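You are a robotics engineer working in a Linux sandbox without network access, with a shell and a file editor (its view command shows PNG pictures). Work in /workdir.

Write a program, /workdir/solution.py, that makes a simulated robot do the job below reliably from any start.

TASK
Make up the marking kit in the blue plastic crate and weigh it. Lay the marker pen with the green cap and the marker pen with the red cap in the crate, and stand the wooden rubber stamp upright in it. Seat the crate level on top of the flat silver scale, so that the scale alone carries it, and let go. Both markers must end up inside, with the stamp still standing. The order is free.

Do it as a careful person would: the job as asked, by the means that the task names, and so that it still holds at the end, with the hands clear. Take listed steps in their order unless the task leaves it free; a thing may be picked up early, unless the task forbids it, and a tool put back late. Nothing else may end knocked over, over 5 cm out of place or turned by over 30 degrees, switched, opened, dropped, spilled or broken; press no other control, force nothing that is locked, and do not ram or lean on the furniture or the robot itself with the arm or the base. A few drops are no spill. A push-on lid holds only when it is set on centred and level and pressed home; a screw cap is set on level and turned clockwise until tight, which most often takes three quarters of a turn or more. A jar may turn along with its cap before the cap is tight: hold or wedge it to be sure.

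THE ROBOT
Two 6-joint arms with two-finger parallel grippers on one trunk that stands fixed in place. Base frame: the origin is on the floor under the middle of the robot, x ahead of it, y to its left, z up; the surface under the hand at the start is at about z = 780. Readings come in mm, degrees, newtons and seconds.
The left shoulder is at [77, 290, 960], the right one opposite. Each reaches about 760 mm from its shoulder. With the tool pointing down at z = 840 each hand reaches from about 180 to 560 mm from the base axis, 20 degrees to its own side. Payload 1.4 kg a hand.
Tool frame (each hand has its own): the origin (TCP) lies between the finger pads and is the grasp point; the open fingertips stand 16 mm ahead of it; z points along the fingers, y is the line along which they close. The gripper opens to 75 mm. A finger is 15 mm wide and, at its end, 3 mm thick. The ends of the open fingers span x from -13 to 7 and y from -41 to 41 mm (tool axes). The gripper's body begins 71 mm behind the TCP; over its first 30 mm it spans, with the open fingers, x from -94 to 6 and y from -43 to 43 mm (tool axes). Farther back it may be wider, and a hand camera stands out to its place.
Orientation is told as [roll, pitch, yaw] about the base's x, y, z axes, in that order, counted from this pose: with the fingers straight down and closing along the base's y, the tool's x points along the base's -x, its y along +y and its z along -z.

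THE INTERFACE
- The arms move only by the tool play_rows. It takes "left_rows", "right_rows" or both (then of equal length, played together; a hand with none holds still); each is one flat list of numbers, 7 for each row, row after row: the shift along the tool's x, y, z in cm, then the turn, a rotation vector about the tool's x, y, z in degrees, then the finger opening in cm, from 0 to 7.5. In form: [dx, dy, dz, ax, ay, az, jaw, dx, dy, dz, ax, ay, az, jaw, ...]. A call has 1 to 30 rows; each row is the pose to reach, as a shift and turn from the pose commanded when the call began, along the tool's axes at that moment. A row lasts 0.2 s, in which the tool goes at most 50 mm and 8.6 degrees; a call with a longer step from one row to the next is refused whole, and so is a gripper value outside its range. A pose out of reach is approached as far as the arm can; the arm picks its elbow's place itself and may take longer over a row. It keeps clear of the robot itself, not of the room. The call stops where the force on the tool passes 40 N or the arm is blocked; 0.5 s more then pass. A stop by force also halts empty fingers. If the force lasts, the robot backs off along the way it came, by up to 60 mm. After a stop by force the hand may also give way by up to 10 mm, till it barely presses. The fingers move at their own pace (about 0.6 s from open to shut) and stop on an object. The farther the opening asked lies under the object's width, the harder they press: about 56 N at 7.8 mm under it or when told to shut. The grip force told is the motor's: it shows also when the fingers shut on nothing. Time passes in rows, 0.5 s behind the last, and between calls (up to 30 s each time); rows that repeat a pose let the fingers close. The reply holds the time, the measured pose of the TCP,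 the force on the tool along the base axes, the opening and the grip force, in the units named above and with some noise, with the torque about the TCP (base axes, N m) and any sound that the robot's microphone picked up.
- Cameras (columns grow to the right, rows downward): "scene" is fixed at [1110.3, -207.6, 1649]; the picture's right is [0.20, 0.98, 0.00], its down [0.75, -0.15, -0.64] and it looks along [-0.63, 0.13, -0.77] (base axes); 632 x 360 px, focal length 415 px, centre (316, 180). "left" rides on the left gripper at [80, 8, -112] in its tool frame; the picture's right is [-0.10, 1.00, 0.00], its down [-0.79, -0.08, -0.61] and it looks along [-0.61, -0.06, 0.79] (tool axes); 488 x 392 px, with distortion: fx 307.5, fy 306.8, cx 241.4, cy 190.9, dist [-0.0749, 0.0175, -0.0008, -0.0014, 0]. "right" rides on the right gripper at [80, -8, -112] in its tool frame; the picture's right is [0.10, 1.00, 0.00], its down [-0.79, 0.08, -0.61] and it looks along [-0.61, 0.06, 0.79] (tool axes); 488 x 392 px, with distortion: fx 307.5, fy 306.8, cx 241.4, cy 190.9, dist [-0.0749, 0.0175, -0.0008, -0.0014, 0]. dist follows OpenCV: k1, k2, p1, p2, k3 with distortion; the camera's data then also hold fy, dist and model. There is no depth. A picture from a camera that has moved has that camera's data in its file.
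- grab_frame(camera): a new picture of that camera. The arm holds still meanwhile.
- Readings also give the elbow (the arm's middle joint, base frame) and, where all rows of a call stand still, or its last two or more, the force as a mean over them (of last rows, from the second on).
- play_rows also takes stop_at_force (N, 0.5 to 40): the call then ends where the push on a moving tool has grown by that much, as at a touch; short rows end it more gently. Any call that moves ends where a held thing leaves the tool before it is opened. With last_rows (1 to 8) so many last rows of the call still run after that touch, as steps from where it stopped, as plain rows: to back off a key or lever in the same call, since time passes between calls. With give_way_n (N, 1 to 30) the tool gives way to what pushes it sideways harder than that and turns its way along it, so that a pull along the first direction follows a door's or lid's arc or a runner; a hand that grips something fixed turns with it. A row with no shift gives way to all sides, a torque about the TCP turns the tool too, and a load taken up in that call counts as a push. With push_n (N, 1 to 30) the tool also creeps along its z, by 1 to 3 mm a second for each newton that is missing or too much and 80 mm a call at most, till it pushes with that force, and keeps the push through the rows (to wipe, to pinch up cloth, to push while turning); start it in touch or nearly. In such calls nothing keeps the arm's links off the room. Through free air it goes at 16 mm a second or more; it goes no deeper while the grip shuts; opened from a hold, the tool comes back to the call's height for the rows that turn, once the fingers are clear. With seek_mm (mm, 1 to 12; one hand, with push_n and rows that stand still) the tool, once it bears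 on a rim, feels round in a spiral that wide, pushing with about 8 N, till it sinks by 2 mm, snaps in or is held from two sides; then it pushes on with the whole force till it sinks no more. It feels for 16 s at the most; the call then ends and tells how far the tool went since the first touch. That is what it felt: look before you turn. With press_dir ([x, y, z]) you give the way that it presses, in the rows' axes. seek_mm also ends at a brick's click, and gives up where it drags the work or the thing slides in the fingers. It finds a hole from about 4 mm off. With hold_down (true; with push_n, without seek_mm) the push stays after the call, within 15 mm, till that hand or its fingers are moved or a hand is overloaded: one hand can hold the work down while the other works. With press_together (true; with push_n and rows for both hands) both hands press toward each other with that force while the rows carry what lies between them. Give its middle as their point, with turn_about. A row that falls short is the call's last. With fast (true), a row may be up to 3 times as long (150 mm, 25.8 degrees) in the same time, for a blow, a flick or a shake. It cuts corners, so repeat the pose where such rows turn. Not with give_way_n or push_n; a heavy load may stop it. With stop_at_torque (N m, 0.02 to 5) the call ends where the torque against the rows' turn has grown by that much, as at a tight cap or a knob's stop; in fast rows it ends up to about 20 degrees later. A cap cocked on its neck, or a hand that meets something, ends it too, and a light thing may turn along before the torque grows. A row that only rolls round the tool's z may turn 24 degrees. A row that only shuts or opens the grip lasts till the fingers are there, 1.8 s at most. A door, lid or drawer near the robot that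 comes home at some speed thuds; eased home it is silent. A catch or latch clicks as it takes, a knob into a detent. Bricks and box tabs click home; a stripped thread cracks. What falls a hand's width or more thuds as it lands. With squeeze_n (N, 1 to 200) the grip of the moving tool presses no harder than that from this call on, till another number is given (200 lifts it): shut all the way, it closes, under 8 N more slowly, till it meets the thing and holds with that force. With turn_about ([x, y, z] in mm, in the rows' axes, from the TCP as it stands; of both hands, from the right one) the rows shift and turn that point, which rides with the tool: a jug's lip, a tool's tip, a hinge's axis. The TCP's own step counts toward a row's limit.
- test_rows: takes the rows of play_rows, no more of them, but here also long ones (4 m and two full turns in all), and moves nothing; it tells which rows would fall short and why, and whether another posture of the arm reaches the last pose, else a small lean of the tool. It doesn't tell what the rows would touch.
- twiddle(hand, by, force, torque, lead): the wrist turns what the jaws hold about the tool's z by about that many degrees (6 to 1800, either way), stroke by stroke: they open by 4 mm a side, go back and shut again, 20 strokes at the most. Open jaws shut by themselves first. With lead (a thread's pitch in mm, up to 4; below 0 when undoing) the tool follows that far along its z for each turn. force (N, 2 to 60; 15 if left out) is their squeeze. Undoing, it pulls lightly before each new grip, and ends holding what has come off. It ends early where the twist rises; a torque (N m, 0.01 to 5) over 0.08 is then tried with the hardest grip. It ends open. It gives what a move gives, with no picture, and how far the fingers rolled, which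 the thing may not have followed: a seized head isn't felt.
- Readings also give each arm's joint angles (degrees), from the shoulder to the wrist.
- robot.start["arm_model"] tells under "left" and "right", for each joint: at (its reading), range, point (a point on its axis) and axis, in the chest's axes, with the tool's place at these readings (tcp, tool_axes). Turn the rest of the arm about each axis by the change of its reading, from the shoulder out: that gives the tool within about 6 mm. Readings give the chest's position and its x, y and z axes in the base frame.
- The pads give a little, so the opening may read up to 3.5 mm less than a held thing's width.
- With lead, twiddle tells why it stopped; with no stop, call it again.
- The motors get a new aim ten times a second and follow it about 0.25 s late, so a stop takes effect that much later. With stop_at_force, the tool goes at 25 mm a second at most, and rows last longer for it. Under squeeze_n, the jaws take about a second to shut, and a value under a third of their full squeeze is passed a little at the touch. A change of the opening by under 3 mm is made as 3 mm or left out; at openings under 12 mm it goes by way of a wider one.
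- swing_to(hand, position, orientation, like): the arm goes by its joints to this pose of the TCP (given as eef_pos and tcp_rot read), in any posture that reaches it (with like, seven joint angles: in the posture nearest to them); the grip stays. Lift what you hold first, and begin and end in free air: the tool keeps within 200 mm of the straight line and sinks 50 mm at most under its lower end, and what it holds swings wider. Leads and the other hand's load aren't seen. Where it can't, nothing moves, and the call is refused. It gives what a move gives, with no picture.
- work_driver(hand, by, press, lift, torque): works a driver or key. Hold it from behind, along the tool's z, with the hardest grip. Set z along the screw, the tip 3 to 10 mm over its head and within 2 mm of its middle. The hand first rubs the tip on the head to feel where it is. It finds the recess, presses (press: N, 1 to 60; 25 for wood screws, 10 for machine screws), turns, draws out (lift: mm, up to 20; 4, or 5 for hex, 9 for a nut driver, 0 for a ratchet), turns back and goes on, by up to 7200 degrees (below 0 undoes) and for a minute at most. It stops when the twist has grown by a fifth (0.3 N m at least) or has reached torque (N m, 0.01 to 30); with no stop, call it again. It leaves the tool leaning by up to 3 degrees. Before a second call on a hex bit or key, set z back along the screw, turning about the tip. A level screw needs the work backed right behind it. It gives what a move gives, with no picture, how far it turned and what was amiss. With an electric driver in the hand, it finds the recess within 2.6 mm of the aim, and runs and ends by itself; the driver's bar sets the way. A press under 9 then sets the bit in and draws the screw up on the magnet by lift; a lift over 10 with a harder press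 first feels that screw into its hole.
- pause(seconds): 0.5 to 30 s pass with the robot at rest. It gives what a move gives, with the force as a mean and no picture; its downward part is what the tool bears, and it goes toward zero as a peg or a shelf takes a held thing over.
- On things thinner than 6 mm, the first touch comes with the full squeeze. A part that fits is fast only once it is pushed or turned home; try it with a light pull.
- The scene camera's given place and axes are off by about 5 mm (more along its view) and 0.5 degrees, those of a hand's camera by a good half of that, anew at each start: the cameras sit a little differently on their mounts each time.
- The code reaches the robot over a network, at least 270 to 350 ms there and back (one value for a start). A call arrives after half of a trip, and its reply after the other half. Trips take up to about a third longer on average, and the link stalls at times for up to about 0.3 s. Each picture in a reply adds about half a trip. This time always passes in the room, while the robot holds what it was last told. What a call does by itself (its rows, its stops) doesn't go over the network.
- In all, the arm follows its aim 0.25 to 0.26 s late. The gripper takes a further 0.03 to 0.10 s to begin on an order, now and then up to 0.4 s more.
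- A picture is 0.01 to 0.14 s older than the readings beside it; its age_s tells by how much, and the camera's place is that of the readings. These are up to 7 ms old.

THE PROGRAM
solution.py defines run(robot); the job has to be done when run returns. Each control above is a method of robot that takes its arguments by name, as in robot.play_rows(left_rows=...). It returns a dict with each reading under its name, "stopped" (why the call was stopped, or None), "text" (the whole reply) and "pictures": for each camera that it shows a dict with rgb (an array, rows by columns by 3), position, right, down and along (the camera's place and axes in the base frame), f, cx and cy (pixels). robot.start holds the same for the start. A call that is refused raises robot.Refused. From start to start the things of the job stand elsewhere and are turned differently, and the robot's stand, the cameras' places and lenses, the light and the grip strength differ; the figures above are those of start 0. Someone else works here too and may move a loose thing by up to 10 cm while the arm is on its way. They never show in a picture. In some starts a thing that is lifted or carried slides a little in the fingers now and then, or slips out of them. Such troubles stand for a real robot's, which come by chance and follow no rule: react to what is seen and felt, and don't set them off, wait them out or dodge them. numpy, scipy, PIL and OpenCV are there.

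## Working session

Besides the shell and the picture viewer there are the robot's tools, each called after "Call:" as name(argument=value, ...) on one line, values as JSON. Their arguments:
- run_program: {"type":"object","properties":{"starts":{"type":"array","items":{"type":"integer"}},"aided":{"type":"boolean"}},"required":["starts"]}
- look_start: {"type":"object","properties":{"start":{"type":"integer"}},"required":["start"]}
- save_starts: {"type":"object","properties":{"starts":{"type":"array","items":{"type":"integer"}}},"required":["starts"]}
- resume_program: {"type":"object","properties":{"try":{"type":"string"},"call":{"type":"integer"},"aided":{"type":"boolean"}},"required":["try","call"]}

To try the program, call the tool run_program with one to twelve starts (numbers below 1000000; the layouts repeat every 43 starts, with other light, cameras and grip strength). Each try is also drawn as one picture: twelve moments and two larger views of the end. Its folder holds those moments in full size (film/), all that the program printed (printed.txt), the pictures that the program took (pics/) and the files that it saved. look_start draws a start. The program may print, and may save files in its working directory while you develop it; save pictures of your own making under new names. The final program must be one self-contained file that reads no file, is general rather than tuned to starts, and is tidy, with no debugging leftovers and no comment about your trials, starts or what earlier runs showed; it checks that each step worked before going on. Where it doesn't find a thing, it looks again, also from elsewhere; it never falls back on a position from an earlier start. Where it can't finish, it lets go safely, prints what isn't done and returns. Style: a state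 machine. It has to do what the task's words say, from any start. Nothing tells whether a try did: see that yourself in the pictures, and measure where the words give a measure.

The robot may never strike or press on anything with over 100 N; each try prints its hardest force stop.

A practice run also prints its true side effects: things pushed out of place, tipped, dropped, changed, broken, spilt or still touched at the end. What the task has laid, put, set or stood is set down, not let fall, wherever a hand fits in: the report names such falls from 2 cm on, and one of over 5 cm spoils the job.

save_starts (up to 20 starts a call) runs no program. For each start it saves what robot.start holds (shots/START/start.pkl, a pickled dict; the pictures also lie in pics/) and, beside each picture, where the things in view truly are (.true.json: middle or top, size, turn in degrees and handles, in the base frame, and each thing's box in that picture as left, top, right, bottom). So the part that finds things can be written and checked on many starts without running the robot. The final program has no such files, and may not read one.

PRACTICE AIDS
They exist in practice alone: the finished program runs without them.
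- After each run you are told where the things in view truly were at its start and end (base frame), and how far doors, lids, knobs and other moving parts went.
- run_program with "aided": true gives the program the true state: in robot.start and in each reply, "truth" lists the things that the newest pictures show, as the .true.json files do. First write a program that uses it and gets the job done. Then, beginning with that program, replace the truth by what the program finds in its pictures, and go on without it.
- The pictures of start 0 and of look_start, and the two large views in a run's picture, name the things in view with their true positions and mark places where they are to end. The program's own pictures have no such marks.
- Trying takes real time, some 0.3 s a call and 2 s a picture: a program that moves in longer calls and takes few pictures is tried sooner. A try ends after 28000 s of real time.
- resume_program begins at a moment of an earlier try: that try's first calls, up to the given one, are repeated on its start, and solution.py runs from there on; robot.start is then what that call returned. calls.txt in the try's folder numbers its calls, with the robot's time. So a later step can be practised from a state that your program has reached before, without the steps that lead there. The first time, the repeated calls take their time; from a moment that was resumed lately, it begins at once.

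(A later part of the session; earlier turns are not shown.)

```bash
cd /workdir; ls; ls src dev; wc -l src/*.py dev/*.py; cat src/a_head.py
```

```text
dev
pics
runs
shots
solution.py
src
start0
dev:
e1.py
kin.py
lay.py
lib0.py
m0.png
m1.png
m2.png
mont.py
t.py
tp.py
tv.py
v.png
vis0.py

src:
a_head.py
b_vision.py
c_motion.py
d_plan.py
  122 src/a_head.py
  313 src/b_vision.py
  206 src/c_motion.py
  218 src/d_plan.py
   28 dev/e1.py
   30 dev/kin.py
   11 dev/lay.py
   80 dev/lib0.py
   10 dev/mont.py
   15 dev/t.py
   25 dev/tp.py
   13 dev/tv.py
   21 dev/vis0.py
 1092 total
"""Make up the marking kit in the blue crate and seat the crate on the scale.

Lengths are in mm and angles in radians, in the robot's base frame, unless a name says otherwise.
"""
from dataclasses import dataclass, field

import cv2
import numpy as np
from scipy import ndimage, optimize
from scipy.spatial.transform import Rotation

TABLE = 780.0
UP = np.array([0.0, 0.0, 1.0])
CRATE_HALF = np.array([200.0, 150.0])
CRATE_HEIGHT, CRATE_FLOOR, CRATE_WALL = 170.0, 12.0, 12.0
SCALE_HALF, SCALE_HEIGHT = np.array([120.0, 105.0]), 18.0
PARCEL_HALF, PARCEL_HEIGHT = np.array([112.0, 60.0]), 64.0
LABEL_HALF = np.array([75.0, 50.0])
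PEN_HALF, PEN_RADIUS = 67.5, 9.0
KNOB_HEIGHT, KNOB_RADIUS = 61.0, 17.0
rad = np.radians


# ---------------------------------------------------------------- geometry

def turn(axis, angle):
    """Rotation matrix (or a stack of them) about the axis 'x', 'y' or 'z'."""
    angle = np.asarray(angle, float)
    k = 'xyz'.index(axis)
    i, j = (k + 1) % 3, (k + 2) % 3
    matrix = np.zeros(angle.shape + (3, 3))
    matrix[..., k, k] = 1
    matrix[..., i, i] = matrix[..., j, j] = np.cos(angle)
    matrix[..., j, i], matrix[..., i, j] = np.sin(angle), -np.sin(angle)
    return matrix


def wrap(angle, period=2 * np.pi):
    return (angle + period / 2) % period - period / 2


def unit(vector):
    return vector / np.linalg.norm(vector, axis=-1, keepdims=True)


def grid(*axes):
    """All combinations of the given values, one in each row."""
    return np.stack(np.meshgrid(*axes, indexing='ij'), -1).reshape(-1, len(axes)).astype(float)


@dataclass
class Pose:
    p: np.ndarray
    R: np.ndarray = field(default_factory=lambda: np.eye(3))

    @staticmethod
    def flat(x, y, z, yaw=0.0):
        return Pose(np.array([x, y, z], float), turn('z', yaw))

    @property
    def yaw(self):
        return float(np.arctan2(self.R[1, 0], self.R[0, 0]))

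    def to_base(self, points):
        return np.asarray(points, float) @ self.R.T + self.p

    def to_local(self, points):
        return (np.asarray(points, float) - self.p) @ self.R

    def inverse(self):
        return Pose(-self.p @ self.R, self.R.T)

    def shifted(self, shift):
        return Pose(self.p + shift, self.R)

    def __matmul__(self, other):
        return Pose(self.to_base(other.p), self.R @ other.R)

    def angle_to(self, other):
        return float(Rotation.from_matrix(self.R.T @ other.R).magnitude())

    def line_to(self, other, step, step_angle=rad(6)):
        """Poses on the straight way to another pose, this one left out."""
        spin = Rotation.from_matrix(self.R.T @ other.R).as_rotvec()
        count = int(max(np.linalg.norm(other.p - self.p) / step, np.linalg.norm(spin) / step_angle)) + 1
        return [Pose(self.p + share * (other.p - self.p), self.R @ Rotation.from_rotvec(share * spin).as_matrix())
                for share in np.arange(1, count + 1) / count]


@dataclass
class Box:
    pose: Pose
    half: np.ndarray

    @staticmethod
    def standing(foot, half, height):
        return Box(foot @ Pose(UP * height / 2), np.array([half[0], half[1], height / 2]))

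    def distance(self, points):
        """Signed distance of points from the box."""
        beyond = np.abs(self.pose.to_local(points)) - self.half
        return np.linalg.norm(np.maximum(beyond, 0), axis=-1) + np.minimum(beyond.max(-1), 0)


def outline(half, corner, spacing):
    """Points round a rounded rectangle, and the outward normal at each."""
    points, normals = [], []
    for quarter in range(4):
        along, across = (half[1], half[0]) if quarter % 2 == 0 else half
        spin = turn('z', quarter * np.pi / 2)[:2, :2]
        for offset in np.linspace(corner - along, along - corner, int(2 * (along - corner) / spacing) + 1):
            points.append(spin @ [across, offset])
            normals.append(spin @ [1.0, 0.0])
        diagonal = np.sqrt([0.5, 0.5])
        points.append(spin @ ([across - corner, along - corner] + corner * diagonal))
        normals.append(spin @ diagonal)
    return np.array(points), np.array(normals)


def at_height(points, z):
    return np.concatenate([points, np.full(points.shape[:-1] + (1,), float(z))], -1)
```

```bash
cd /workdir; cat src/b_vision.py
```

```text
# ---------------------------------------------------------------- seeing

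def ramp(value, low, high):
    return np.clip((value - low) / (high - low), 0, 1)


class View:
    """One picture, with its camera and a map (0 to 1) for each colour of interest."""

    def __init__(self, picture):
        axes = np.array([picture['right'], picture['down'], picture['along']], float).T
        self.pose = Pose(np.array(picture['position'], float), axes)
        self.focal = np.array([picture['f'], picture.get('fy', picture['f'])], float)
        self.centre = np.array([picture['cx'], picture['cy']], float)
        self.dist = np.array(picture.get('dist', np.zeros(5)), float)
        rgb = cv2.GaussianBlur(np.asarray(picture['rgb'], np.float32), (0, 0), 0.6)
        level = np.log(rgb + 12)
        chroma = level - level[..., 1:2]
        greyish = (np.abs(chroma).max(-1) < 0.35) & (rgb.max(-1) < 245) & (rgb.max(-1) > 20)
        if greyish.any():
            level -= np.median(chroma[greyish], 0)
        r, g, b = np.moveaxis(level, -1, 0)
        hue = (r - g) / np.maximum(r - b, 0.05)
        self.light = level.min(-1)
        self.colour = {
            'blue': ramp(np.minimum(b - g, 0.6 * (b - r)), 0.1, 0.3),
            'green': ramp(g - np.maximum(r, b), 0.12, 0.34),
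            'red': ramp(r - g, 0.25, 0.6) * ramp(hue, 0.62, 0.8),
            'wood': ramp(r - b, 0.2, 0.5) * ramp(hue, 0.8, 0.62) * ramp(hue, 0.1, 0.25),
        }
        self.hidden = np.zeros(r.shape, np.uint8)

    def project(self, points):
        local = self.pose.to_local(points)
        depth = np.maximum(local[..., 2], 1.0)
        x, y = np.clip(local[..., 0] / depth, -2, 2), np.clip(local[..., 1] / depth, -2, 2)
        k1, k2, p1, p2, k3 = self.dist
        r2 = x * x + y * y
        gain = 1 + r2 * (k1 + r2 * (k2 + r2 * k3))
        bent = [x * gain + 2 * p1 * x * y + p2 * (r2 + 2 * x * x), y * gain + p1 * (r2 + 2 * y * y) + 2 * p2 * x * y]
        return np.stack(bent, -1) * self.focal + self.centre

    def on_plane(self, pixel, z):
        """The point at height z that a pixel shows, and the size of that pixel there."""
        flat = ((np.asarray(pixel, float) - self.centre) / self.focal).reshape(1, 1, 2)
        ray = self.pose.R @ np.append(cv2.undistortPoints(flat, np.eye(3), self.dist).ravel(), 1)
        depth = (z - self.pose.p[2]) / min(ray[2], -1e-3)
        return self.pose.p + depth * ray, depth / self.focal[0]

    def sample(self, image, pixels, outside=0.0):
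        return ndimage.map_coordinates(image, [pixels[..., 1], pixels[..., 0]], order=1, cval=outside)

    def draw(self, parts):
        """The silhouette of convex parts, each given by its corner points."""
        mask = np.zeros(self.light.shape, np.uint8)
        for part in parts:
            hull = cv2.convexHull(np.round(self.project(part) * 16).astype(np.int32))
            cv2.fillConvexPoly(mask, hull, 1, shift=4)
        return mask

    def hide(self, centres, radii):
        """Mark what lies behind these balls as unseen."""
        depths = self.pose.to_local(centres)[:, 2]
        for pixel, radius, depth in zip(self.project(centres), radii, depths):
            if depth > 1.5 * radius:
                cv2.circle(self.hidden, tuple(int(v) for v in pixel), int(radius * self.focal[0] / depth) + 3, 1, -1)

    def blobs(self, colour, z, least, most):
        """Places at height z, within the work area, of patches of a colour with an area between two bounds."""
        mask = cv2.morphologyEx((self.colour[colour] > 0.5).astype(np.uint8), cv2.MORPH_CLOSE, np.ones((5, 5)))
        _, _, stats, middles = cv2.connectedComponentsWithStats(mask)
        found = []
        for pixels, middle in zip(stats[1:, cv2.CC_STAT_AREA], middles[1:]):
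            place, size = self.on_plane(middle, z)
            if pixels >= 4 and least < pixels * size ** 2 < most and in_work_area(place):
                found.append((pixels * size ** 2, place))
        return [place for _, place in sorted(found, key=lambda blob: -blob[0])[:5]]


def in_work_area(place):
    return 170 < place[0] < 1050 and abs(place[1]) < 640


def narrow_down(score, best, spans, rounds=5, count=5):
    """Climb a score, which takes a stack of guesses, on ever finer grids."""
    steps = grid(*[np.linspace(-1, 1, count)] * len(best))
    spans, value = np.array(spans, float), 0.0
    for _ in range(rounds):
        guesses = best + steps * spans
        values = score(guesses)
        best, value, spans = guesses[values.argmax()], float(values.max()), spans * 0.5
    return best, value


def spread(guesses, points, z):
    """Model points set at each guess of (x, y, yaw)."""
    return points @ np.swapaxes(turn('z', guesses[:, 2]), 1, 2) + at_height(guesses[:, None, :2], z)


def simplex(cost, first, steps):
    first = np.array(first, float)
    corners = np.vstack([first, first + np.diag(steps)])
    options = dict(initial_simplex=corners, maxfev=110 * len(first), xatol=0.2, fatol=1e-4)
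    result = optimize.minimize(cost, first, method='Nelder-Mead', options=options)
    return result.x, float(result.fun)


def overlap(view, mask, parts):
    """Shared part of a mask and a model's silhouette over their union, with unseen pixels left out."""
    seen = 1 - view.hidden
    drawn = view.draw(parts) & seen
    shared = cv2.countNonZero(drawn & mask)
    return shared / max(cv2.countNonZero(drawn | (mask & seen)), 1)


SCALE_TOP = at_height(outline(SCALE_HALF, 16, 8)[0], SCALE_HEIGHT)
CRATE_HULL = np.vstack([at_height(outline(CRATE_HALF - inset, 14, 400)[0], z) for inset, z in ((3, 2), (0, 168))])


def crate_patch(view):
    """The largest blue patch of the work area, with its slots and holes filled in."""
    mask = cv2.morphologyEx((view.colour['blue'] > 0.6).astype(np.uint8), cv2.MORPH_CLOSE, np.ones((3, 3)))
    mask = cv2.morphologyEx(ndimage.binary_fill_holes(mask).astype(np.uint8), cv2.MORPH_OPEN, np.ones((7, 7)))
    _, labels, stats, middles = cv2.connectedComponentsWithStats(mask)
    for label in np.argsort(-stats[1:, cv2.CC_STAT_AREA]) + 1:
        place, size = view.on_plane(middles[label], TABLE + CRATE_HEIGHT / 2)
        if in_work_area(place) and stats[label, cv2.CC_STAT_AREA] * size ** 2 > 20000:
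            return (labels == label).astype(np.uint8), place
    return None, None


def crate_pose(stand, scale=None):
    """The middle of the underside for a stand (x, y, yaw, lean); a lean raises the right side.

    The crate is as low as the table and the scale let it be.
    """
    x, y, yaw, lean = stand
    pose = Pose(np.array([x, y, 0.0]), turn('z', yaw) @ turn('x', -lean))
    height = TABLE + abs(np.sin(lean)) * (CRATE_HALF[1] - 5)
    if scale is not None:
        below = pose.to_local(scale.to_base(SCALE_TOP) - UP * (TABLE + SCALE_HEIGHT))
        covered = (np.abs(below[:, :2]) < CRATE_HALF - 15).all(-1)
        if covered.any():
            height = max(height, TABLE + SCALE_HEIGHT + below[covered, 2].max())
    return pose.shifted(UP * height)


def fit_crate(view, scale=None, guess=None, may_lean=False):
    """The crate's stand (x, y, yaw, lean) from its silhouette, or None."""
    mask, place = crate_patch(view)
    if mask is None:
        return None

    def stand(v):
        return np.array([v[0], v[1], wrap(rad(v[2]), np.pi), rad(v[3]) if may_lean else 0.0])

    def cost(v):
        return -overlap(view, mask, [crate_pose(stand(v), scale).to_base(CRATE_HULL)])

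    steps = np.array([15, 15, 4] + [3] * may_lean)
    firsts = sorted(([*place[:2], yaw] + [0] * may_lean for yaw in range(-90, 90, 15)), key=cost)[:2]
    if guess is not None:
        firsts[1] = [*guess[:2], *np.degrees(guess[2:])][:len(steps)]
    best, _ = min((simplex(cost, first, steps) for first in firsts), key=lambda fit: fit[1])
    best, value = simplex(cost, best, steps / 3)
    return stand(best) if -value > 0.85 else None


def fit_rim(view, rim):
    """The outer edge of the crate's right rim near a pose on it (x along it, y inward): (pose, score)."""
    line = grid(np.linspace(-50, 90, 29), [0], [0])

    def score(guesses):
        trial = np.stack([np.zeros(len(guesses)), *guesses.T], -1)
        inner, outer = (view.project(rim.to_base(spread(trial, line + [0, off, 0], 0))) for off in (4, -3))
        seen = (view.sample(view.hidden, inner, 1) == 0) & (view.sample(view.hidden, outer, 1) == 0)
        step = view.sample(view.colour['blue'], inner) - view.sample(view.colour['blue'], outer)
        return (step * seen).sum(-1) / (seen.sum(-1) + 4)

    guesses = grid(np.arange(-50, 51, 3), rad(np.arange(-12, 13, 2)))
    (shift, yaw), value = narrow_down(score, guesses[score(guesses).argmax()], [3, rad(2)], 3)
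    return rim @ Pose.flat(0, shift, 0, yaw), value


def fit_plate(view, half, z, middle, reach, bright=False):
    """The flat rounded rectangle at height z, within reach of a middle, whose edges show best: (pose, score)."""
    cell = 3.0
    count = int((reach + np.linalg.norm(half) + 15) / cell)
    steps = np.arange(-count, count + 1) * cell
    pixels = view.project(at_height(grid(steps, steps).reshape(len(steps), -1, 2) + middle[:2], z))
    blocked = cv2.dilate(np.maximum(view.hidden, view.colour['blue'] > 0.6).astype(np.uint8), np.ones((5, 5)))
    seen = cv2.erode((view.sample(blocked, pixels, 1) == 0).astype(np.float32), np.ones((5, 5)))
    grain = view.on_plane(view.project(at_height(middle[:2], z)), z)[1]
    light = view.sample(cv2.GaussianBlur(view.light, (0, 0), max(0.3, 0.4 * cell / grain)), pixels)
    light = cv2.GaussianBlur(light, (0, 0), 0.8)
    slope_x, slope_y = np.gradient(light)
    points, normals = outline(half, 16, cell)
    size = 2 * int(np.linalg.norm(half) / cell + 2) + 1
    inside = ((np.abs(steps)[:, None] <= reach) & (np.abs(steps) <= reach))

    def gather(image, offsets):
        kernel = np.zeros((size, size), np.float32)
        np.add.at(kernel, tuple(np.round(offsets / cell).astype(int).T + size // 2), 1 / len(offsets))
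        return cv2.filter2D(image.astype(np.float32), -1, kernel, borderType=cv2.BORDER_CONSTANT)

    def firm(slope):
        return slope / (np.abs(slope) + 0.04)

    face = grid(np.arange(14 - half[0], half[0] - 14, 6), np.arange(14 - half[1], half[1] - 14, 6))
    roughness = firm(np.hypot(slope_x, slope_y)) * seen
    best = (None, -1.0)
    for yaw in rad(np.arange(-90, 90, 2.5)):
        spin = turn('z', yaw)[:2, :2]
        total = 0
        for axis in (0, 1):
            across, along = spin[:, axis], spin[:, 1 - axis]
            edge = firm(slope_x * across[0] + slope_y * across[1])
            clutter = np.abs(firm(slope_x * along[0] + slope_y * along[1]))
            for sign in (1, -1):
                side = points[normals[:, axis] * sign > 0.9] @ spin.T
                total = total + gather(((-sign * edge if bright else np.abs(edge)) - 0.7 * clutter) * seen, side) / 4
        score = total / (gather(seen, points @ spin.T) + 0.25) * 1.25
        if not bright:
            score = score - 0.4 * gather(roughness, face @ spin.T) / (gather(seen, face @ spin.T) + 0.01)
        row, column = np.unravel_index(np.where(inside, score, -1).argmax(), score.shape)
        if score[row, column] > best[1]:
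            best = (Pose.flat(middle[0] + steps[row], middle[1] + steps[column], TABLE, yaw), float(score[row, column]))
    return best


PEN_CAP = grid(np.linspace(22, 63, 6), [-5, 0, 5], [0])
PEN_TAIL = grid([-64], [-4, 0, 4], [0])
PEN_BARREL = grid(np.linspace(-54, 12, 7), [-4, 4], [0])
PEN_FLANKS = grid(np.linspace(-54, 12, 7), [-16, 16], [0])
PEN_AROUND = np.vstack([grid(np.linspace(22, 63, 5), [-15, 15], [0]), grid([-73, 73], [-4, 0, 4], [0]), PEN_BARREL])


def fit_pen(view, colour, floor):
    """The pen with a cap of this colour lying at a floor's height: (pose with x toward the cap, score)."""
    z = floor + PEN_RADIUS
    tint = view.colour[colour]

    def score(guesses):
        def read(image, points, outside=0.0):
            return view.sample(image, view.project(spread(guesses, points, z)), outside)
        flanks = read(view.light, PEN_FLANKS, 9.0)
        contrast = ramp(read(view.light, PEN_BARREL) - flanks, 0, 0.9).mean(-1)
        return (read(tint, PEN_CAP).mean(-1) + 0.35 * read(tint, PEN_TAIL).mean(-1) + 0.65 * contrast
                - 1.2 * read(tint, PEN_AROUND).mean(-1)) / 2

    best = (None, 0.0)
    for place in view.blobs(colour, z, 20, 2500):
        along, yaw = grid([-63, -52, -42, -32, -22, 64], rad(np.arange(0, 360, 5))).T
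        guesses = np.stack([place[0] + along * np.cos(yaw), place[1] + along * np.sin(yaw), yaw], -1)
        for first in guesses[np.argsort(-score(guesses))[:3]]:
            (x, y, heading), value = narrow_down(score, first, [8, 8, rad(7)])
            if value > best[1]:
                best = (Pose.flat(x, y, z, heading), value)
    return best


def ball(radius, z):
    lift, around = rad(grid(np.arange(-75, 90, 25), np.arange(0, 360, 24))).T
    return radius * np.stack([np.cos(lift) * np.cos(around), np.cos(lift) * np.sin(around), np.sin(lift)], -1) + z * UP


STAMP_PARTS = [grid([-30, 30], [-15, 15], [4, 22]), np.vstack([ball(6.5, 26), ball(7.5, 46)]), ball(KNOB_RADIUS, KNOB_HEIGHT)]
STAMP_RESTS = {
    'upright': Pose(np.zeros(3)),
    'on its face': Pose(np.array([0, -30.0, 16.5]), turn('x', -np.pi / 2)),
    'on its end': Pose(np.array([-30.0, 0, 31]), turn('y', rad(109))),
}


def fit_stamp(view, floor, rest='upright'):
    """The stamp, resting in the given way at a floor's height: (pose of the middle of its sole, score)."""
    wood = (view.colour['wood'] > 0.5).astype(np.uint8)
    best = (None, 0.0)
    for place in view.blobs('wood', floor + (35 if rest == 'upright' else 16), 120, 7000)[:2]:
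        mask = wood & view.draw([place + ball(65, 0)])

        def pose(v):
            return Pose.flat(place[0] + v[0], place[1] + v[1], floor, rad(v[2])) @ STAMP_RESTS[rest]

        def cost(v):
            return -overlap(view, mask, [pose(v).to_base(part) for part in STAMP_PARTS])

        firsts = sorted(grid([-12, 0, 12], [-12, 0, 12], np.arange(0, 180 if rest == 'upright' else 360, 30)), key=cost)
        fit, value = min((simplex(cost, first, [6, 6, 15]) for first in firsts[:3]), key=lambda fit: fit[1])
        if -value > best[1]:
            best = (pose(fit), -value)
    return best


def fit_knob(view, guess):
    """The middle of the stamp's knob from its round edge, whose size gives its distance: (place, score)."""
    sight = unit(guess - view.pose.p)
    side = unit(np.cross(sight, view.pose.R[:, 1]))
    axes = np.array([side, np.cross(sight, side), sight])
    around = rad(np.arange(0, 360, 8))
    ring = np.stack([np.cos(around), np.sin(around)], -1) @ axes[:2]

    def score(guesses):
        middles = (guess + guesses @ axes)[:, None]
        inner, outer = (view.sample(view.colour['wood'], view.project(middles + (KNOB_RADIUS + off) * ring))
                        for off in (-1.3, 1.3))
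        return (inner - outer).mean(-1)

    guesses = grid(np.arange(-9, 10, 1.5), np.arange(-9, 10, 1.5), np.arange(-24, 25, 8))
    best, value = narrow_down(score, guesses[score(guesses).argmax()], [1.5, 1.5, 8], 4)
    return guess + best @ axes, value
```

```bash
cd /workdir; cat src/c_motion.py
```

```text
# ---------------------------------------------------------------- the arms

SIDES = {'left': 1, 'right': -1}
FINGERS_DOWN = np.diag([-1.0, 1.0, -1.0])
UPPER_ARM, FOREARM, FOREARM_CRANK = 264.0, float(np.hypot(245, 60)), float(np.arctan2(60, 245))
SHOULDER_OUT, WRIST_LINK, WRIST_TO_TCP = 20.0, 74.0, np.array([44.0, 0.0, 166.3])
LOWEST, HIGHEST = rad([-100, -60, 25, -80, 25, -113]), rad([100, 112, 160, 85, 155, 113])
FINGERTIP, WIDE_OPEN = 16.0, 75.0
NO_LOAD = np.zeros((0, 4))


def shoulder(side):
    return np.array([60.0, 300.0 * SIDES[side], 960.0])


def tool_axes(yaw, roll, pitch):
    """Fingers down, pitched about their closing line, rolled and then turned."""
    return turn('z', yaw) @ turn('x', roll) @ turn('y', pitch) @ FINGERS_DOWN


def arm_plane(heading):
    """The normal of the plane that the arm works in, and its directions by their angle below the level."""
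    out = np.stack([np.cos(heading), np.sin(heading), 0 * heading], -1)
    return np.cross(UP, out), lambda dip: out * np.cos(dip)[..., None] - UP * np.sin(dip)[..., None]


def forward(side, joints):
    """Tool place, tool axes and balls (middles, radii) round the arm for a stack of joint angles."""
    heading, lean, bend, nod, swivel, spin = np.moveaxis(joints, -1, 0)
    normal, direction = arm_plane(heading)
    dip = lean + bend - np.pi / 2
    elbow = shoulder(side) + SHOULDER_OUT * direction(0 * dip) + UPPER_ARM * direction(lean - np.pi / 2)
    wrist = elbow + FOREARM * direction(dip - FOREARM_CRANK)
    link, under = direction(dip + nod), direction(dip + nod + np.pi / 2)
    z = link * np.sin(swivel)[..., None] + normal * np.cos(swivel)[..., None]
    x = under * np.cos(spin)[..., None] + np.cross(z, under) * np.sin(spin)[..., None]
    axes = np.stack([x, np.cross(z, x), z], -1)
    knuckle = wrist + WRIST_LINK * link
    middles = [knuckle - 65 * under + 5 * link, wrist, elbow] + [wrist - back * direction(dip) for back in (60, 120, 180)]
    return knuckle + axes @ WRIST_TO_TCP, axes, (np.stack(middles, -2), np.array([40.0, 42, 45, 30, 30, 30]))


def inverse(side, place, axes):
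    """Joint angles for a stack of tool poses, and the least angle left to a joint's limit (below 0: out of reach)."""
    x, z = axes[..., 0], axes[..., 2]
    knuckle = place - axes @ WRIST_TO_TCP - shoulder(side)
    heading = np.arctan2(knuckle[..., 1], knuckle[..., 0])
    normal, direction = arm_plane(heading)
    out = direction(0 * heading)
    dip = np.arctan2(-z[..., 2], (z * out).sum(-1))
    wrist = knuckle - WRIST_LINK * direction(dip) - SHOULDER_OUT * out
    fold = np.arccos(np.clip(((wrist ** 2).sum(-1) - UPPER_ARM ** 2 - FOREARM ** 2) / (2 * UPPER_ARM * FOREARM), -1, 1))
    lean = (np.arctan2((wrist * out).sum(-1), wrist[..., 2])
            - np.arctan2(FOREARM * np.sin(fold), UPPER_ARM + FOREARM * np.cos(fold)))
    bend = fold + FOREARM_CRANK
    under = direction(dip + np.pi / 2)
    spin = np.arctan2((x * np.cross(z, under)).sum(-1), (x * under).sum(-1))
    swivel = np.arccos(np.clip((z * normal).sum(-1), -1, 1))
    joints = np.stack([heading, lean, bend, dip - lean - bend + np.pi / 2, swivel, spin], -1)
    return joints, np.minimum(joints - LOWEST, HIGHEST - joints).min(-1)


def hand_balls(side, jaw):
    """Balls (x, y, z, radius) round the hand in its tool frame; the first four are the fingertips."""
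    finger = [(-6, 1.5, 12, 4), (2, 1.5, 12, 4), (-4, 3, -8, 9), (-8, 7, -30, 13), (-8, 12, -56, 15),
              (-35, 10, -57, 14), (-60, 10, -64, 12), (-85, 8, -66, 12)]
    balls = [(x, sign * (jaw / 2 + y), z, radius) for x, y, z, radius in finger for sign in (1, -1)]
    balls += [(x, y, -84, 19) for x in (-12, -45, -78) for y in (-28, 0, 28)]
    balls += [(-44, 0, -120, 32), (-44, 0, -160, 34), (20, 0, -118, 10), (50, 0, -115, 10), (82, 8 * SIDES[side], -114, 21)]
    return np.array(balls, float)


def body_balls(side, joints, jaw, load=NO_LOAD):
    """Middles and radii of the balls round the load, the hand and the arm, in that order."""
    place, axes, (middles, radii) = forward(side, joints)
    balls = np.vstack([load, hand_balls(side, jaw)])
    on_tool = place[..., None, :] + balls[:, :3] @ np.swapaxes(axes, -1, -2)
    return np.concatenate([on_tool, middles], -2), np.concatenate([balls[:, 3], radii])


def gaps(middles, radii, boxes):
    """For each ball, its distance from the nearest box."""
    least = np.full(middles.shape[:-1], 200.0)
    for box in boxes:
        least = np.minimum(least, box.distance(middles.reshape(-1, 3)).reshape(least.shape))
    return least - radii


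def plan_way(side, start, goal, boxes, jaw, load=NO_LOAD):
    """Joint angles at the corners of a way that keeps clear of the boxes and the table, or None."""
    shares = np.linspace(0, 1, 11)[1:, None]
    weights = np.array([2.5, 2.5, 2, 1.2, 1, 0.6])

    def clearance(joints):
        middles, radii = body_balls(side, joints, jaw, load)
        return np.minimum(gaps(middles, radii, boxes), middles[..., 2] - radii - TABLE + 10).min(-1)

    def judge(vias):
        ends = np.ones((len(vias), 1, 1))
        corners = np.concatenate([start * ends, vias, goal * ends], 1)
        legs = np.diff(corners, axis=1)
        free = clearance(corners[:, :-1, None] + shares * legs[:, :, None])
        lengths = np.linalg.norm(legs * weights, axis=-1)
        crowding = (np.maximum(45 - free, 0) / 20) ** 3
        return (lengths * (1 + 3 * crowding.mean(-1))).sum(-1) + crowding.max((1, 2)), free.min((1, 2))

    seeds = []
    for first, last in rad(grid([0, 10, 20, 32, 45], [0, 10, 20, 32, 45])):
        a, b = start - first * np.eye(6)[1], goal - last * np.eye(6)[1]
        seeds.append([a, (a + b) / 2, b])
    vias = np.clip(seeds, LOWEST, HIGHEST)
    wanted = min(35.0, clearance(start) - 2, clearance(goal) - 2)
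    random = np.random.default_rng(0)
    for attempt in range(16):
        costs, least = judge(vias)
        order = np.argsort(costs)
        best, free = vias[order[0]], least[order[0]]
        if free >= wanted and (attempt >= 4 or free >= 35):
            break
        noise = random.normal(size=(80, 3, 6)) * (random.random((80, 3, 1)) < 0.6) * 0.3 * 0.88 ** attempt / weights
        vias = np.vstack([best[None], np.clip(vias[order[random.integers(6, size=80)]] + noise, LOWEST, HIGHEST)])
    return np.vstack([start, best, goal]) if free >= min(wanted - 3, 8) else None


class Setback(Exception):
    """A step did not work; the job takes a new look and goes on from there."""


class Arm:
    """One arm, moved along poses given in the base frame."""

    def __init__(self, robot, side):
        self.robot, self.side = robot, side
        self.note(robot.start)
        self.jaw = min(self.width, WIDE_OPEN)
        self.load = NO_LOAD

    def note(self, reply):
        axes = Rotation.from_euler('xyz', reply[f'{self.side}_tcp_rot'], degrees=True).as_matrix() @ FINGERS_DOWN
        self.pose = Pose(np.array(reply[f'{self.side}_eef_pos'], float), axes)
        self.width = max(float(reply[f'{self.side}_gripper_width']), 0.0)
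        self.joints = inverse(self.side, self.pose.p, self.pose.R)[0]

    def play(self, poses, origin=None, **options):
        """Go through poses, counted from the origin (else from the pose that is read). Returns why it stopped, or None."""
        origin = origin or self.pose
        for first in range(0, len(poses), 30):
            rows = []
            for pose in poses[first:first + 30]:
                step = origin.inverse() @ pose
                rows += [*step.p / 10, *Rotation.from_matrix(step.R).as_rotvec(degrees=True), self.jaw / 10]
            reply = self.robot.play_rows(**{f'{self.side}_rows': [float(v) for v in rows]}, **options)
            self.note(reply)
            if reply['stopped']:
                return reply['stopped']
            origin = pose
        return None

    def move(self, goal, step=20.0):
        stopped = self.play(self.pose.line_to(goal, step))
        if stopped:
            raise Setback(f'the {self.side} arm was stopped: {stopped}')

    def home_in(self, goal, tolerance=3.0):
        """Make up for what the soft joints leave undone."""
        for _ in range(2):
            if np.linalg.norm(goal.p - self.pose.p) > tolerance or self.pose.angle_to(goal) > rad(2):
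                self.move(goal)

    def feel(self, goal, force):
        """Go slowly toward a pose until something is touched. Returns whether it was."""
        return bool(self.play(self.pose.line_to(goal, 5.0), stop_at_force=force))

    def set_jaw(self, jaw, origin=None, **options):
        self.jaw = jaw
        return self.play([origin or self.pose] * (4 if jaw == 0 else 2), origin, **options)

    def travel(self, goal, boxes):
        """Go to joint angles by a way that is clear of the boxes."""
        corners = plan_way(self.side, self.joints, goal, boxes, max(self.width, self.jaw), self.load)
        if corners is None:
            raise Setback(f'no free way for the {self.side} arm')
        poses = []
        for a, b in zip(corners, corners[1:]):
            places, axes, _ = forward(self.side, np.linspace(a, b, 41))
            spins = Rotation.from_matrix(np.swapaxes(axes[:-1], 1, 2) @ axes[1:]).magnitude()
            count = int(40 * max(np.linalg.norm(np.diff(places, axis=0), axis=1).max() / 32, spins.max() / rad(7))) + 1
            poses += map(Pose, *forward(self.side, np.linspace(a, b, count + 1)[1:])[:2])
        stopped = self.play(poses)
        if stopped:
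            raise Setback(f'the {self.side} arm was stopped: {stopped}')

    def reach(self, goal, boxes):
        self.travel(inverse(self.side, goal.p, goal.R)[0], boxes)

    def look(self):
        """A picture of the hand's camera, with the hand's own parts marked as unseen."""
        reply = self.robot.grab_frame(camera=self.side)
        self.note(reply)
        view = View(reply['pictures'][self.side])
        finger = np.vstack([grid([-9, 8], [-1.5, 5], [17]), grid([-45, 6], [-1.5, 30], [-60])]) + [0, self.width / 2, 0]
        parts = [finger, finger * [1, -1, 1], grid([-95, 6], [-68, 68], [-59, -110])]
        view.hidden = view.draw([self.pose.to_base(part) for part in parts])
        return view
```

```bash
cd /workdir; cat src/d_plan.py; cat dev/tp.py
```

```text
# ---------------------------------------------------------------- planning

HOVER = 70.0
PEN_JAW, STAMP_JAW = 50.0, WIDE_OPEN
PEN_IN_TOOL, KNOB_IN_TOOL = np.array([-2.0, 0.0, 7.0]), np.array([-3.0, 0.0, -3.0])
PEN_BALLS = grid(np.linspace(-59, 59, 8), [0], [0], [PEN_RADIUS])
STAMP_BALLS = np.array([[0, 0, KNOB_HEIGHT, KNOB_RADIUS], [-16, 0, 15, 19], [16, 0, 15, 19], [0, 0, 36, 9]])
DRAW_LEAN, SEAT_LEAN = rad(9), rad(5.5)


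@dataclass
class Thing:
    """A part of the kit: a pen (named by its cap's colour) or the stamp."""
    name: str
    pose: Pose = None
    sure: bool = False
    in_crate: Pose = None
    tries: int = 0

    @property
    def is_pen(self):
        return self.name != 'stamp'

    @property
    def title(self):
        return f'the {self.name} marker' if self.is_pen else 'the stamp'

    @property
    def jaw(self):
        return PEN_JAW if self.is_pen else STAMP_JAW

    def balls(self, pose):
        balls = PEN_BALLS if self.is_pen else STAMP_BALLS
        return np.column_stack([pose.to_base(balls[:, :3]), balls[:, 3]])

    def box(self):
        if self.is_pen:
            return Box(self.pose, np.array([PEN_HALF, PEN_RADIUS, PEN_RADIUS]))
        return Box.standing(self.pose, [31, KNOB_RADIUS], KNOB_HEIGHT + KNOB_RADIUS)


@dataclass
class Choice:
    """A tool pose with its cost, and the pose that the thing has with it."""
    cost: float = np.inf
    tool: Pose = None
    thing: Pose = None


def crate_walls(crate):
    (long, wide), half = CRATE_HALF, CRATE_WALL / 2
    return [Box.standing(crate @ Pose(sign * np.array(middle)), size, CRATE_HEIGHT) for sign in (1, -1)
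            for middle, size in (([long - half, 0, 0], [half, wide]), ([0, wide - half, 0], [long, half]))]


def rate(side, places, axes, backs, boxes, ground, jaw, load=NO_LOAD, room=40.0, least=6.0):
    """The cost of tool poses and of the straight ways back from them: near joint limits, boxes or the ground."""
    stops = places + np.multiply.outer([0, 0.5, 1], np.broadcast_to(backs, places.shape))
    joints, slack = inverse(side, stops, np.broadcast_to(axes, stops.shape + (3,)))
    slack = slack.min(0)
    costs = np.full(len(places), np.inf)
    able = slack > 0
    if able.any():
        middles, radii = body_balls(side, joints[:, able], jaw, load)
        free = gaps(middles, radii, boxes)
        ends = len(load) + 6
        height = (middles[0, :, ends:, 2] - radii[ends:]).min(-1) - ground
        tips, body = free[..., :ends].min((0, 2)), free[..., ends:].min((0, 2))
        cost = (4 * ramp(tips, 0.7 * room, 0) ** 2 + 8 * ramp(body, room, 0) ** 2 + 4 * ramp(height, 22, 0) ** 2
                + 1.5 * ramp(slack[able], rad(14), 0) ** 2)
        costs[able] = np.where((tips > 0) & (body > least) & (height > 6), cost, np.inf)
    return costs


def pen_grasps(side, pen, boxes):
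    """The best grasp of a lying pen for each pitch of the fingers along it."""
    along, flip, skew, roll, pitch = grid(
        [-40, -20, 0, 20, 40], [0, np.pi], rad([-24, -12, 0, 12, 24]), rad(np.arange(-28, 29, 7)), rad(np.arange(-45, 31, 7.5))).T
    axes = tool_axes(pen.yaw + flip + skew, roll, pitch)
    places = pen.p + np.outer(along, pen.R[:, 0]) - axes @ PEN_IN_TOOL
    costs = ((along / 32) ** 2 + (skew / rad(14)) ** 2 + (roll / rad(18)) ** 2 + (pitch / rad(35)) ** 2
             + rate(side, places, axes, -HOVER * axes[..., 2], boxes, pen.p[2] - PEN_RADIUS, PEN_JAW))
    grasps = []
    for value in np.unique(pitch):
        i = np.where(pitch == value, costs, np.inf).argmin()
        tool = Pose(places[i], axes[i])
        held = turn('z', pen.yaw + flip[i] + skew[i]) @ turn('x', roll[i]) @ turn('z', flip[i])
        if pitch[i] == value:
            grasps.append(Choice(costs[i], tool, Pose(tool.to_base(PEN_IN_TOOL) - along[i] * held[:, 0], held)))
    return grasps


def stamp_grasps(side, stamp, boxes):
    """The best grasp of the stamp's knob for each slant of the fingers."""
    yaw, roll, pitch = grid(rad(np.arange(0, 360, 10)), rad(np.arange(-24, 25, 8)), rad(np.arange(-50, 31, 10))).T
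    axes = tool_axes(yaw, roll, pitch)
    places = stamp.to_base(UP * KNOB_HEIGHT) - axes @ KNOB_IN_TOOL
    costs = ((roll / rad(20)) ** 2 + (pitch / rad(35)) ** 2 + 0.3 * np.cos(yaw - stamp.yaw) ** 2
             + rate(side, places, axes, -HOVER * axes[..., 2], boxes, stamp.p[2], STAMP_JAW))
    slants = np.arange(len(costs)).reshape(36, -1)
    return [Choice(costs[i], Pose(places[i], axes[i]), stamp) for i in slants[costs[slants].argmin(0), np.arange(slants.shape[1])]]


def plan_set_down(side, thing, hold, spots, spot_costs, boxes):
    """The best way to set down a thing, held at a pose in the tool frame, on one of the spots."""
    rolls = rad([-27, -18, -9, 0, 9, 18, 27]) if thing.is_pen else [0]
    index, yaw, roll = grid(np.arange(len(spots)), rad(np.arange(0, 360, 15)), rolls).T
    index = index.astype(int)
    level = hold.inverse()
    if thing.is_pen:
        upward = -hold.R[2]
        level = Pose(np.zeros(3), turn('x', np.arctan2(upward[1], upward[2]))) @ level
    lying = turn('z', yaw) @ turn('x', roll)
    middles = spots[index] + UP * PEN_RADIUS * thing.is_pen
    places, axes = middles + lying @ level.p, lying @ level.R
    backs = 45 * UP if thing.is_pen else -HOVER * axes[..., 2]
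    costs = (spot_costs[index] + (roll / rad(25)) ** 2 + 0.5 * np.cos(yaw) ** 2
             + rate(side, places, axes, backs, boxes, spots[0, 2], thing.jaw - 8, thing.balls(hold), room=45, least=14))
    i = costs.argmin()
    return Choice(costs[i], Pose(places[i], axes[i]), Pose(middles[i], turn('z', yaw[i])))


def plan_transfer(side, thing, spots, spot_costs, boxes):
    """The best grasp that allows the thing to be set down on one of the spots, with the cost of both."""
    best = Choice()
    grasps = (pen_grasps if thing.is_pen else stamp_grasps)(side, thing.pose, boxes)
    for grasp in sorted(grasps, key=lambda choice: choice.cost):
        if grasp.cost < best.cost:
            cost = grasp.cost + plan_set_down(side, thing, grasp.tool.inverse() @ grasp.thing, spots, spot_costs, boxes).cost
            if cost < best.cost:
                best = Choice(cost, grasp.tool, grasp.thing)
    return best


def plan_rake(side, pen, boxes):
    """A pose of the shut fingers behind a pen that can't be grasped, and the pull that brings it nearer."""
    best, best_pull = Choice(), None
    toward = unit((shoulder(side) - pen.pose.p) * [1, 1, 0])
    normal = pen.pose.R[:, 1] * np.sign(pen.pose.R[:, 1] @ toward)
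    yaw, roll, pitch = grid(rad(np.arange(0, 360, 12)), rad(np.arange(-60, 61, 6)), rad(np.arange(-48, 49, 8))).T
    axes = tool_axes(yaw, roll, pitch)
    for slant, length in grid(rad([-45, -22, 0, 22, 45]), [70, 130]):
        pull = length * turn('z', slant) @ normal
        swept = np.vstack([pen.balls(pen.pose.shifted(share * pull)) for share in (0.3, 0.6, 0.9)])
        if gaps(swept[:, :3], swept[:, 3], boxes).min() < 15 or pull @ toward < 25:
            continue
        places = pen.pose.p - 34 * unit(pull) / np.cos(slant) - 6 * UP - FINGERTIP * axes[..., 2]
        costs = sum(rate(side, places, axes, back, boxes, TABLE, 0.0) for back in (45 * UP, pull))
        costs += (np.arccos(-axes[:, 2, 2]) / rad(22)) ** 2 + (slant / rad(30)) ** 2 - pull @ toward / 50
        i = costs.argmin()
        if costs[i] < best.cost:
            best, best_pull = Choice(costs[i], Pose(places[i], axes[i])), pull
    return best, best_pull


def plan_look(side, point, boxes, walls):
    """A tool pose from which the hand's camera sees a point, past the fingers and the crate's walls."""
    yaw, roll, pitch, distance = grid(
        rad(np.arange(-150, 151, 15)), rad([-30, -15, 0, 15, 30]), rad(np.arange(-50, 21, 10)), [260, 320, 390, 470]).T
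    axes = tool_axes(yaw, roll, pitch)
    sight = axes @ unit(np.array([-0.34, 0, 0.94]))
    places = point - distance[:, None] * sight - axes @ [80, 8 * SIDES[side], -112]
    line = point - np.arange(40, 300, 15)[:, None, None] * sight
    costs = ((np.arccos(-sight[:, 2]) / rad(30)) ** 2 + ((distance - 260) / 150) ** 2 + (roll / rad(40)) ** 2
             + 6 * ramp(gaps(line, 0, walls).min(0), 35, 0) ** 2
             + rate(side, places, axes, np.zeros(3), boxes, TABLE + 60, WIDE_OPEN, room=70, least=30))
    i = costs.argmin()
    return Choice(costs[i], Pose(places[i], axes[i]))


def support_margin(scale, points):
    """How far points lie inside the outline of the scale."""
    return (SCALE_HALF - np.abs(scale.to_local(at_height(points, TABLE))[..., :2])).min(-1)


def parcel_gap(stands, parcels):
    """For a stack of crate stands, the distance of the crate's foot from the nearest parcel."""
    foot = spread(stands, at_height(outline(CRATE_HALF, 14, 20)[0], 0), TABLE + 40)
    return gaps(foot, 0, parcels).min(-1)


def seat_for_crate(scale, parcels, yaw_now):
    """The stand on the scale that is nearest to its middle and leaves room to the parcels."""
    dx, dy, yaw = grid(np.arange(-45, 1, 5), np.arange(0, 61, 5), rad([-6, -3, 0, 3, 6])).T
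    stands = np.stack([scale.p[0] + dx, scale.p[1] + dy, yaw, 0 * yaw], -1)
    far = ramp(scale.p[0], 550, 750)
    costs = (((dx + 25 * far) / 25) ** 2 + ((dy - 10) / 30) ** 2 + (yaw / rad(4)) ** 2 + ((yaw - yaw_now) / rad(12)) ** 2
             + (np.maximum(28 - parcel_gap(stands, parcels), 0) / 7) ** 2
             + (np.maximum(60 - support_margin(scale, stands[:, :2]), 0) / 8) ** 2)
    return stands[costs.argmin()]


def drawn_stand(stand, seat, share):
    """The crate's stand, with its right side raised, at a share of the way to its seat."""
    between = stand + share * (seat - stand)
    between[3] = np.interp(np.linalg.norm(seat[:2] - between[:2]), [0, 70], [SEAT_LEAN, DRAW_LEAN])
    return between


def plan_crate_grip(side, stand, seat, scale, boxes):
    """The tool's pose on the right wall, in the crate's frame, that serves for the whole way to the seat."""
    along, pitch, depth = grid(np.arange(-160, 41, 10), rad(np.arange(-60, -4, 5)), [18, 25, 32]).T
    local_axes = tool_axes(0 * pitch, 0 * pitch, pitch)
    local = np.stack([along, np.full_like(along, CRATE_WALL / 2 - CRATE_HALF[1]), CRATE_HEIGHT - depth], -1)
    balls = hand_balls(side, WIDE_OPEN)
    free = gaps(local[:, None] + balls[:, :3] @ np.swapaxes(local_axes, 1, 2), balls[:, 3], crate_walls(Pose(np.zeros(3))))
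    free = free.min(-1)
    costs = np.where(free > 2, (along / 90) ** 2 + ((depth - 28) / 12) ** 2 + 3 * ramp(free, 18, 0) ** 2, np.inf)
    crate = crate_pose(stand, scale)
    axes = crate.R @ local_axes
    costs += rate(side, crate.to_base(local), axes, -HOVER * unit(axes[..., 2] - UP), boxes, TABLE, WIDE_OPEN)
    for share in (0, 0.5, 1):
        crate = crate_pose(drawn_stand(stand, seat, share), scale)
        costs += rate(side, crate.to_base(local), crate.R @ local_axes, 12 * UP, boxes, TABLE, CRATE_WALL)
    i = costs.argmin()
    return Choice(costs[i], Pose(local[i], local_axes[i]))

import time,sys
exec(open('dev/vis0.py').read())
for f in 'a_head b_vision c_motion d_plan'.split():exec(open(f'src/{f}.py').read())
def tl(c):
    if not np.isfinite(c.cost):return ' --------- '
    return '%4.1f/%2.0f/%4.0f'%(c.cost,np.degrees(np.arccos(-c.tool.R[2,2])),np.degrees(inverse(side,c.tool.p,c.tool.R)[0][5]))
for i in range(29):
    s,th=load(i);t0=time.time()
    P=lambda k,z,o=0:Pose.flat(*th[k]['centre'][:2],z,rad(th[k]['yaw']+o))
    stand=np.array([*th['crate']['centre'][:2],wrap(rad(th['crate']['yaw']),np.pi),0]);crate=crate_pose(stand);scale=P('scale',780,90)
    T=[Thing('green',P('green',789)),Thing('red',P('red',789)),Thing('stamp',P('stamp',780))]
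    fixed=[Box.standing(scale,SCALE_HALF,18),Box(Pose(np.array([60,0,865.])),np.array([110,440,30.]))]
    loc=grid(np.arange(-150,61,20),np.arange(-100,101,20),[12]);spots=crate.to_base(loc);out=''
    for t in T:
        side='right' if t.name=='green' else 'left'
        boxes=fixed+crate_walls(crate)+[u.box() for u in T if u is not t]
        g=plan_transfer(side,t,spots,np.zeros(len(spots)),boxes)
        out+=t.name[0]+' '+tl(g)
        if np.isfinite(g.cost):
            d=plan_set_down(side,t,g.tool.inverse()@g.thing,spots,np.zeros(len(spots)),boxes);t.pose=d.thing;out+=' >'+tl(d)+'(%4.0f%4.0f) '%tuple(crate.to_local(d.thing.p)[:2])
        else:
            gs=(pen_grasps if t.is_pen else stamp_grasps)(side,t.pose,boxes);out+=' G'+tl(min(gs,key=lambda c:c.cost))
            out+=' R'+tl(plan_rake(side,t,boxes)[0]) if t.is_pen else ''
    side='right';seat=seat_for_crate(scale,[],stand[2]);g=plan_crate_grip(side,stand,seat,scale,fixed)
    print('%2d'%i,out,'| C %.1f d=%.0f %.0f'%(g.cost,g.tool.p[0],np.degrees(np.arccos(-g.tool.R[2,2]))),'%.0fs'%(time.time()-t0))
```

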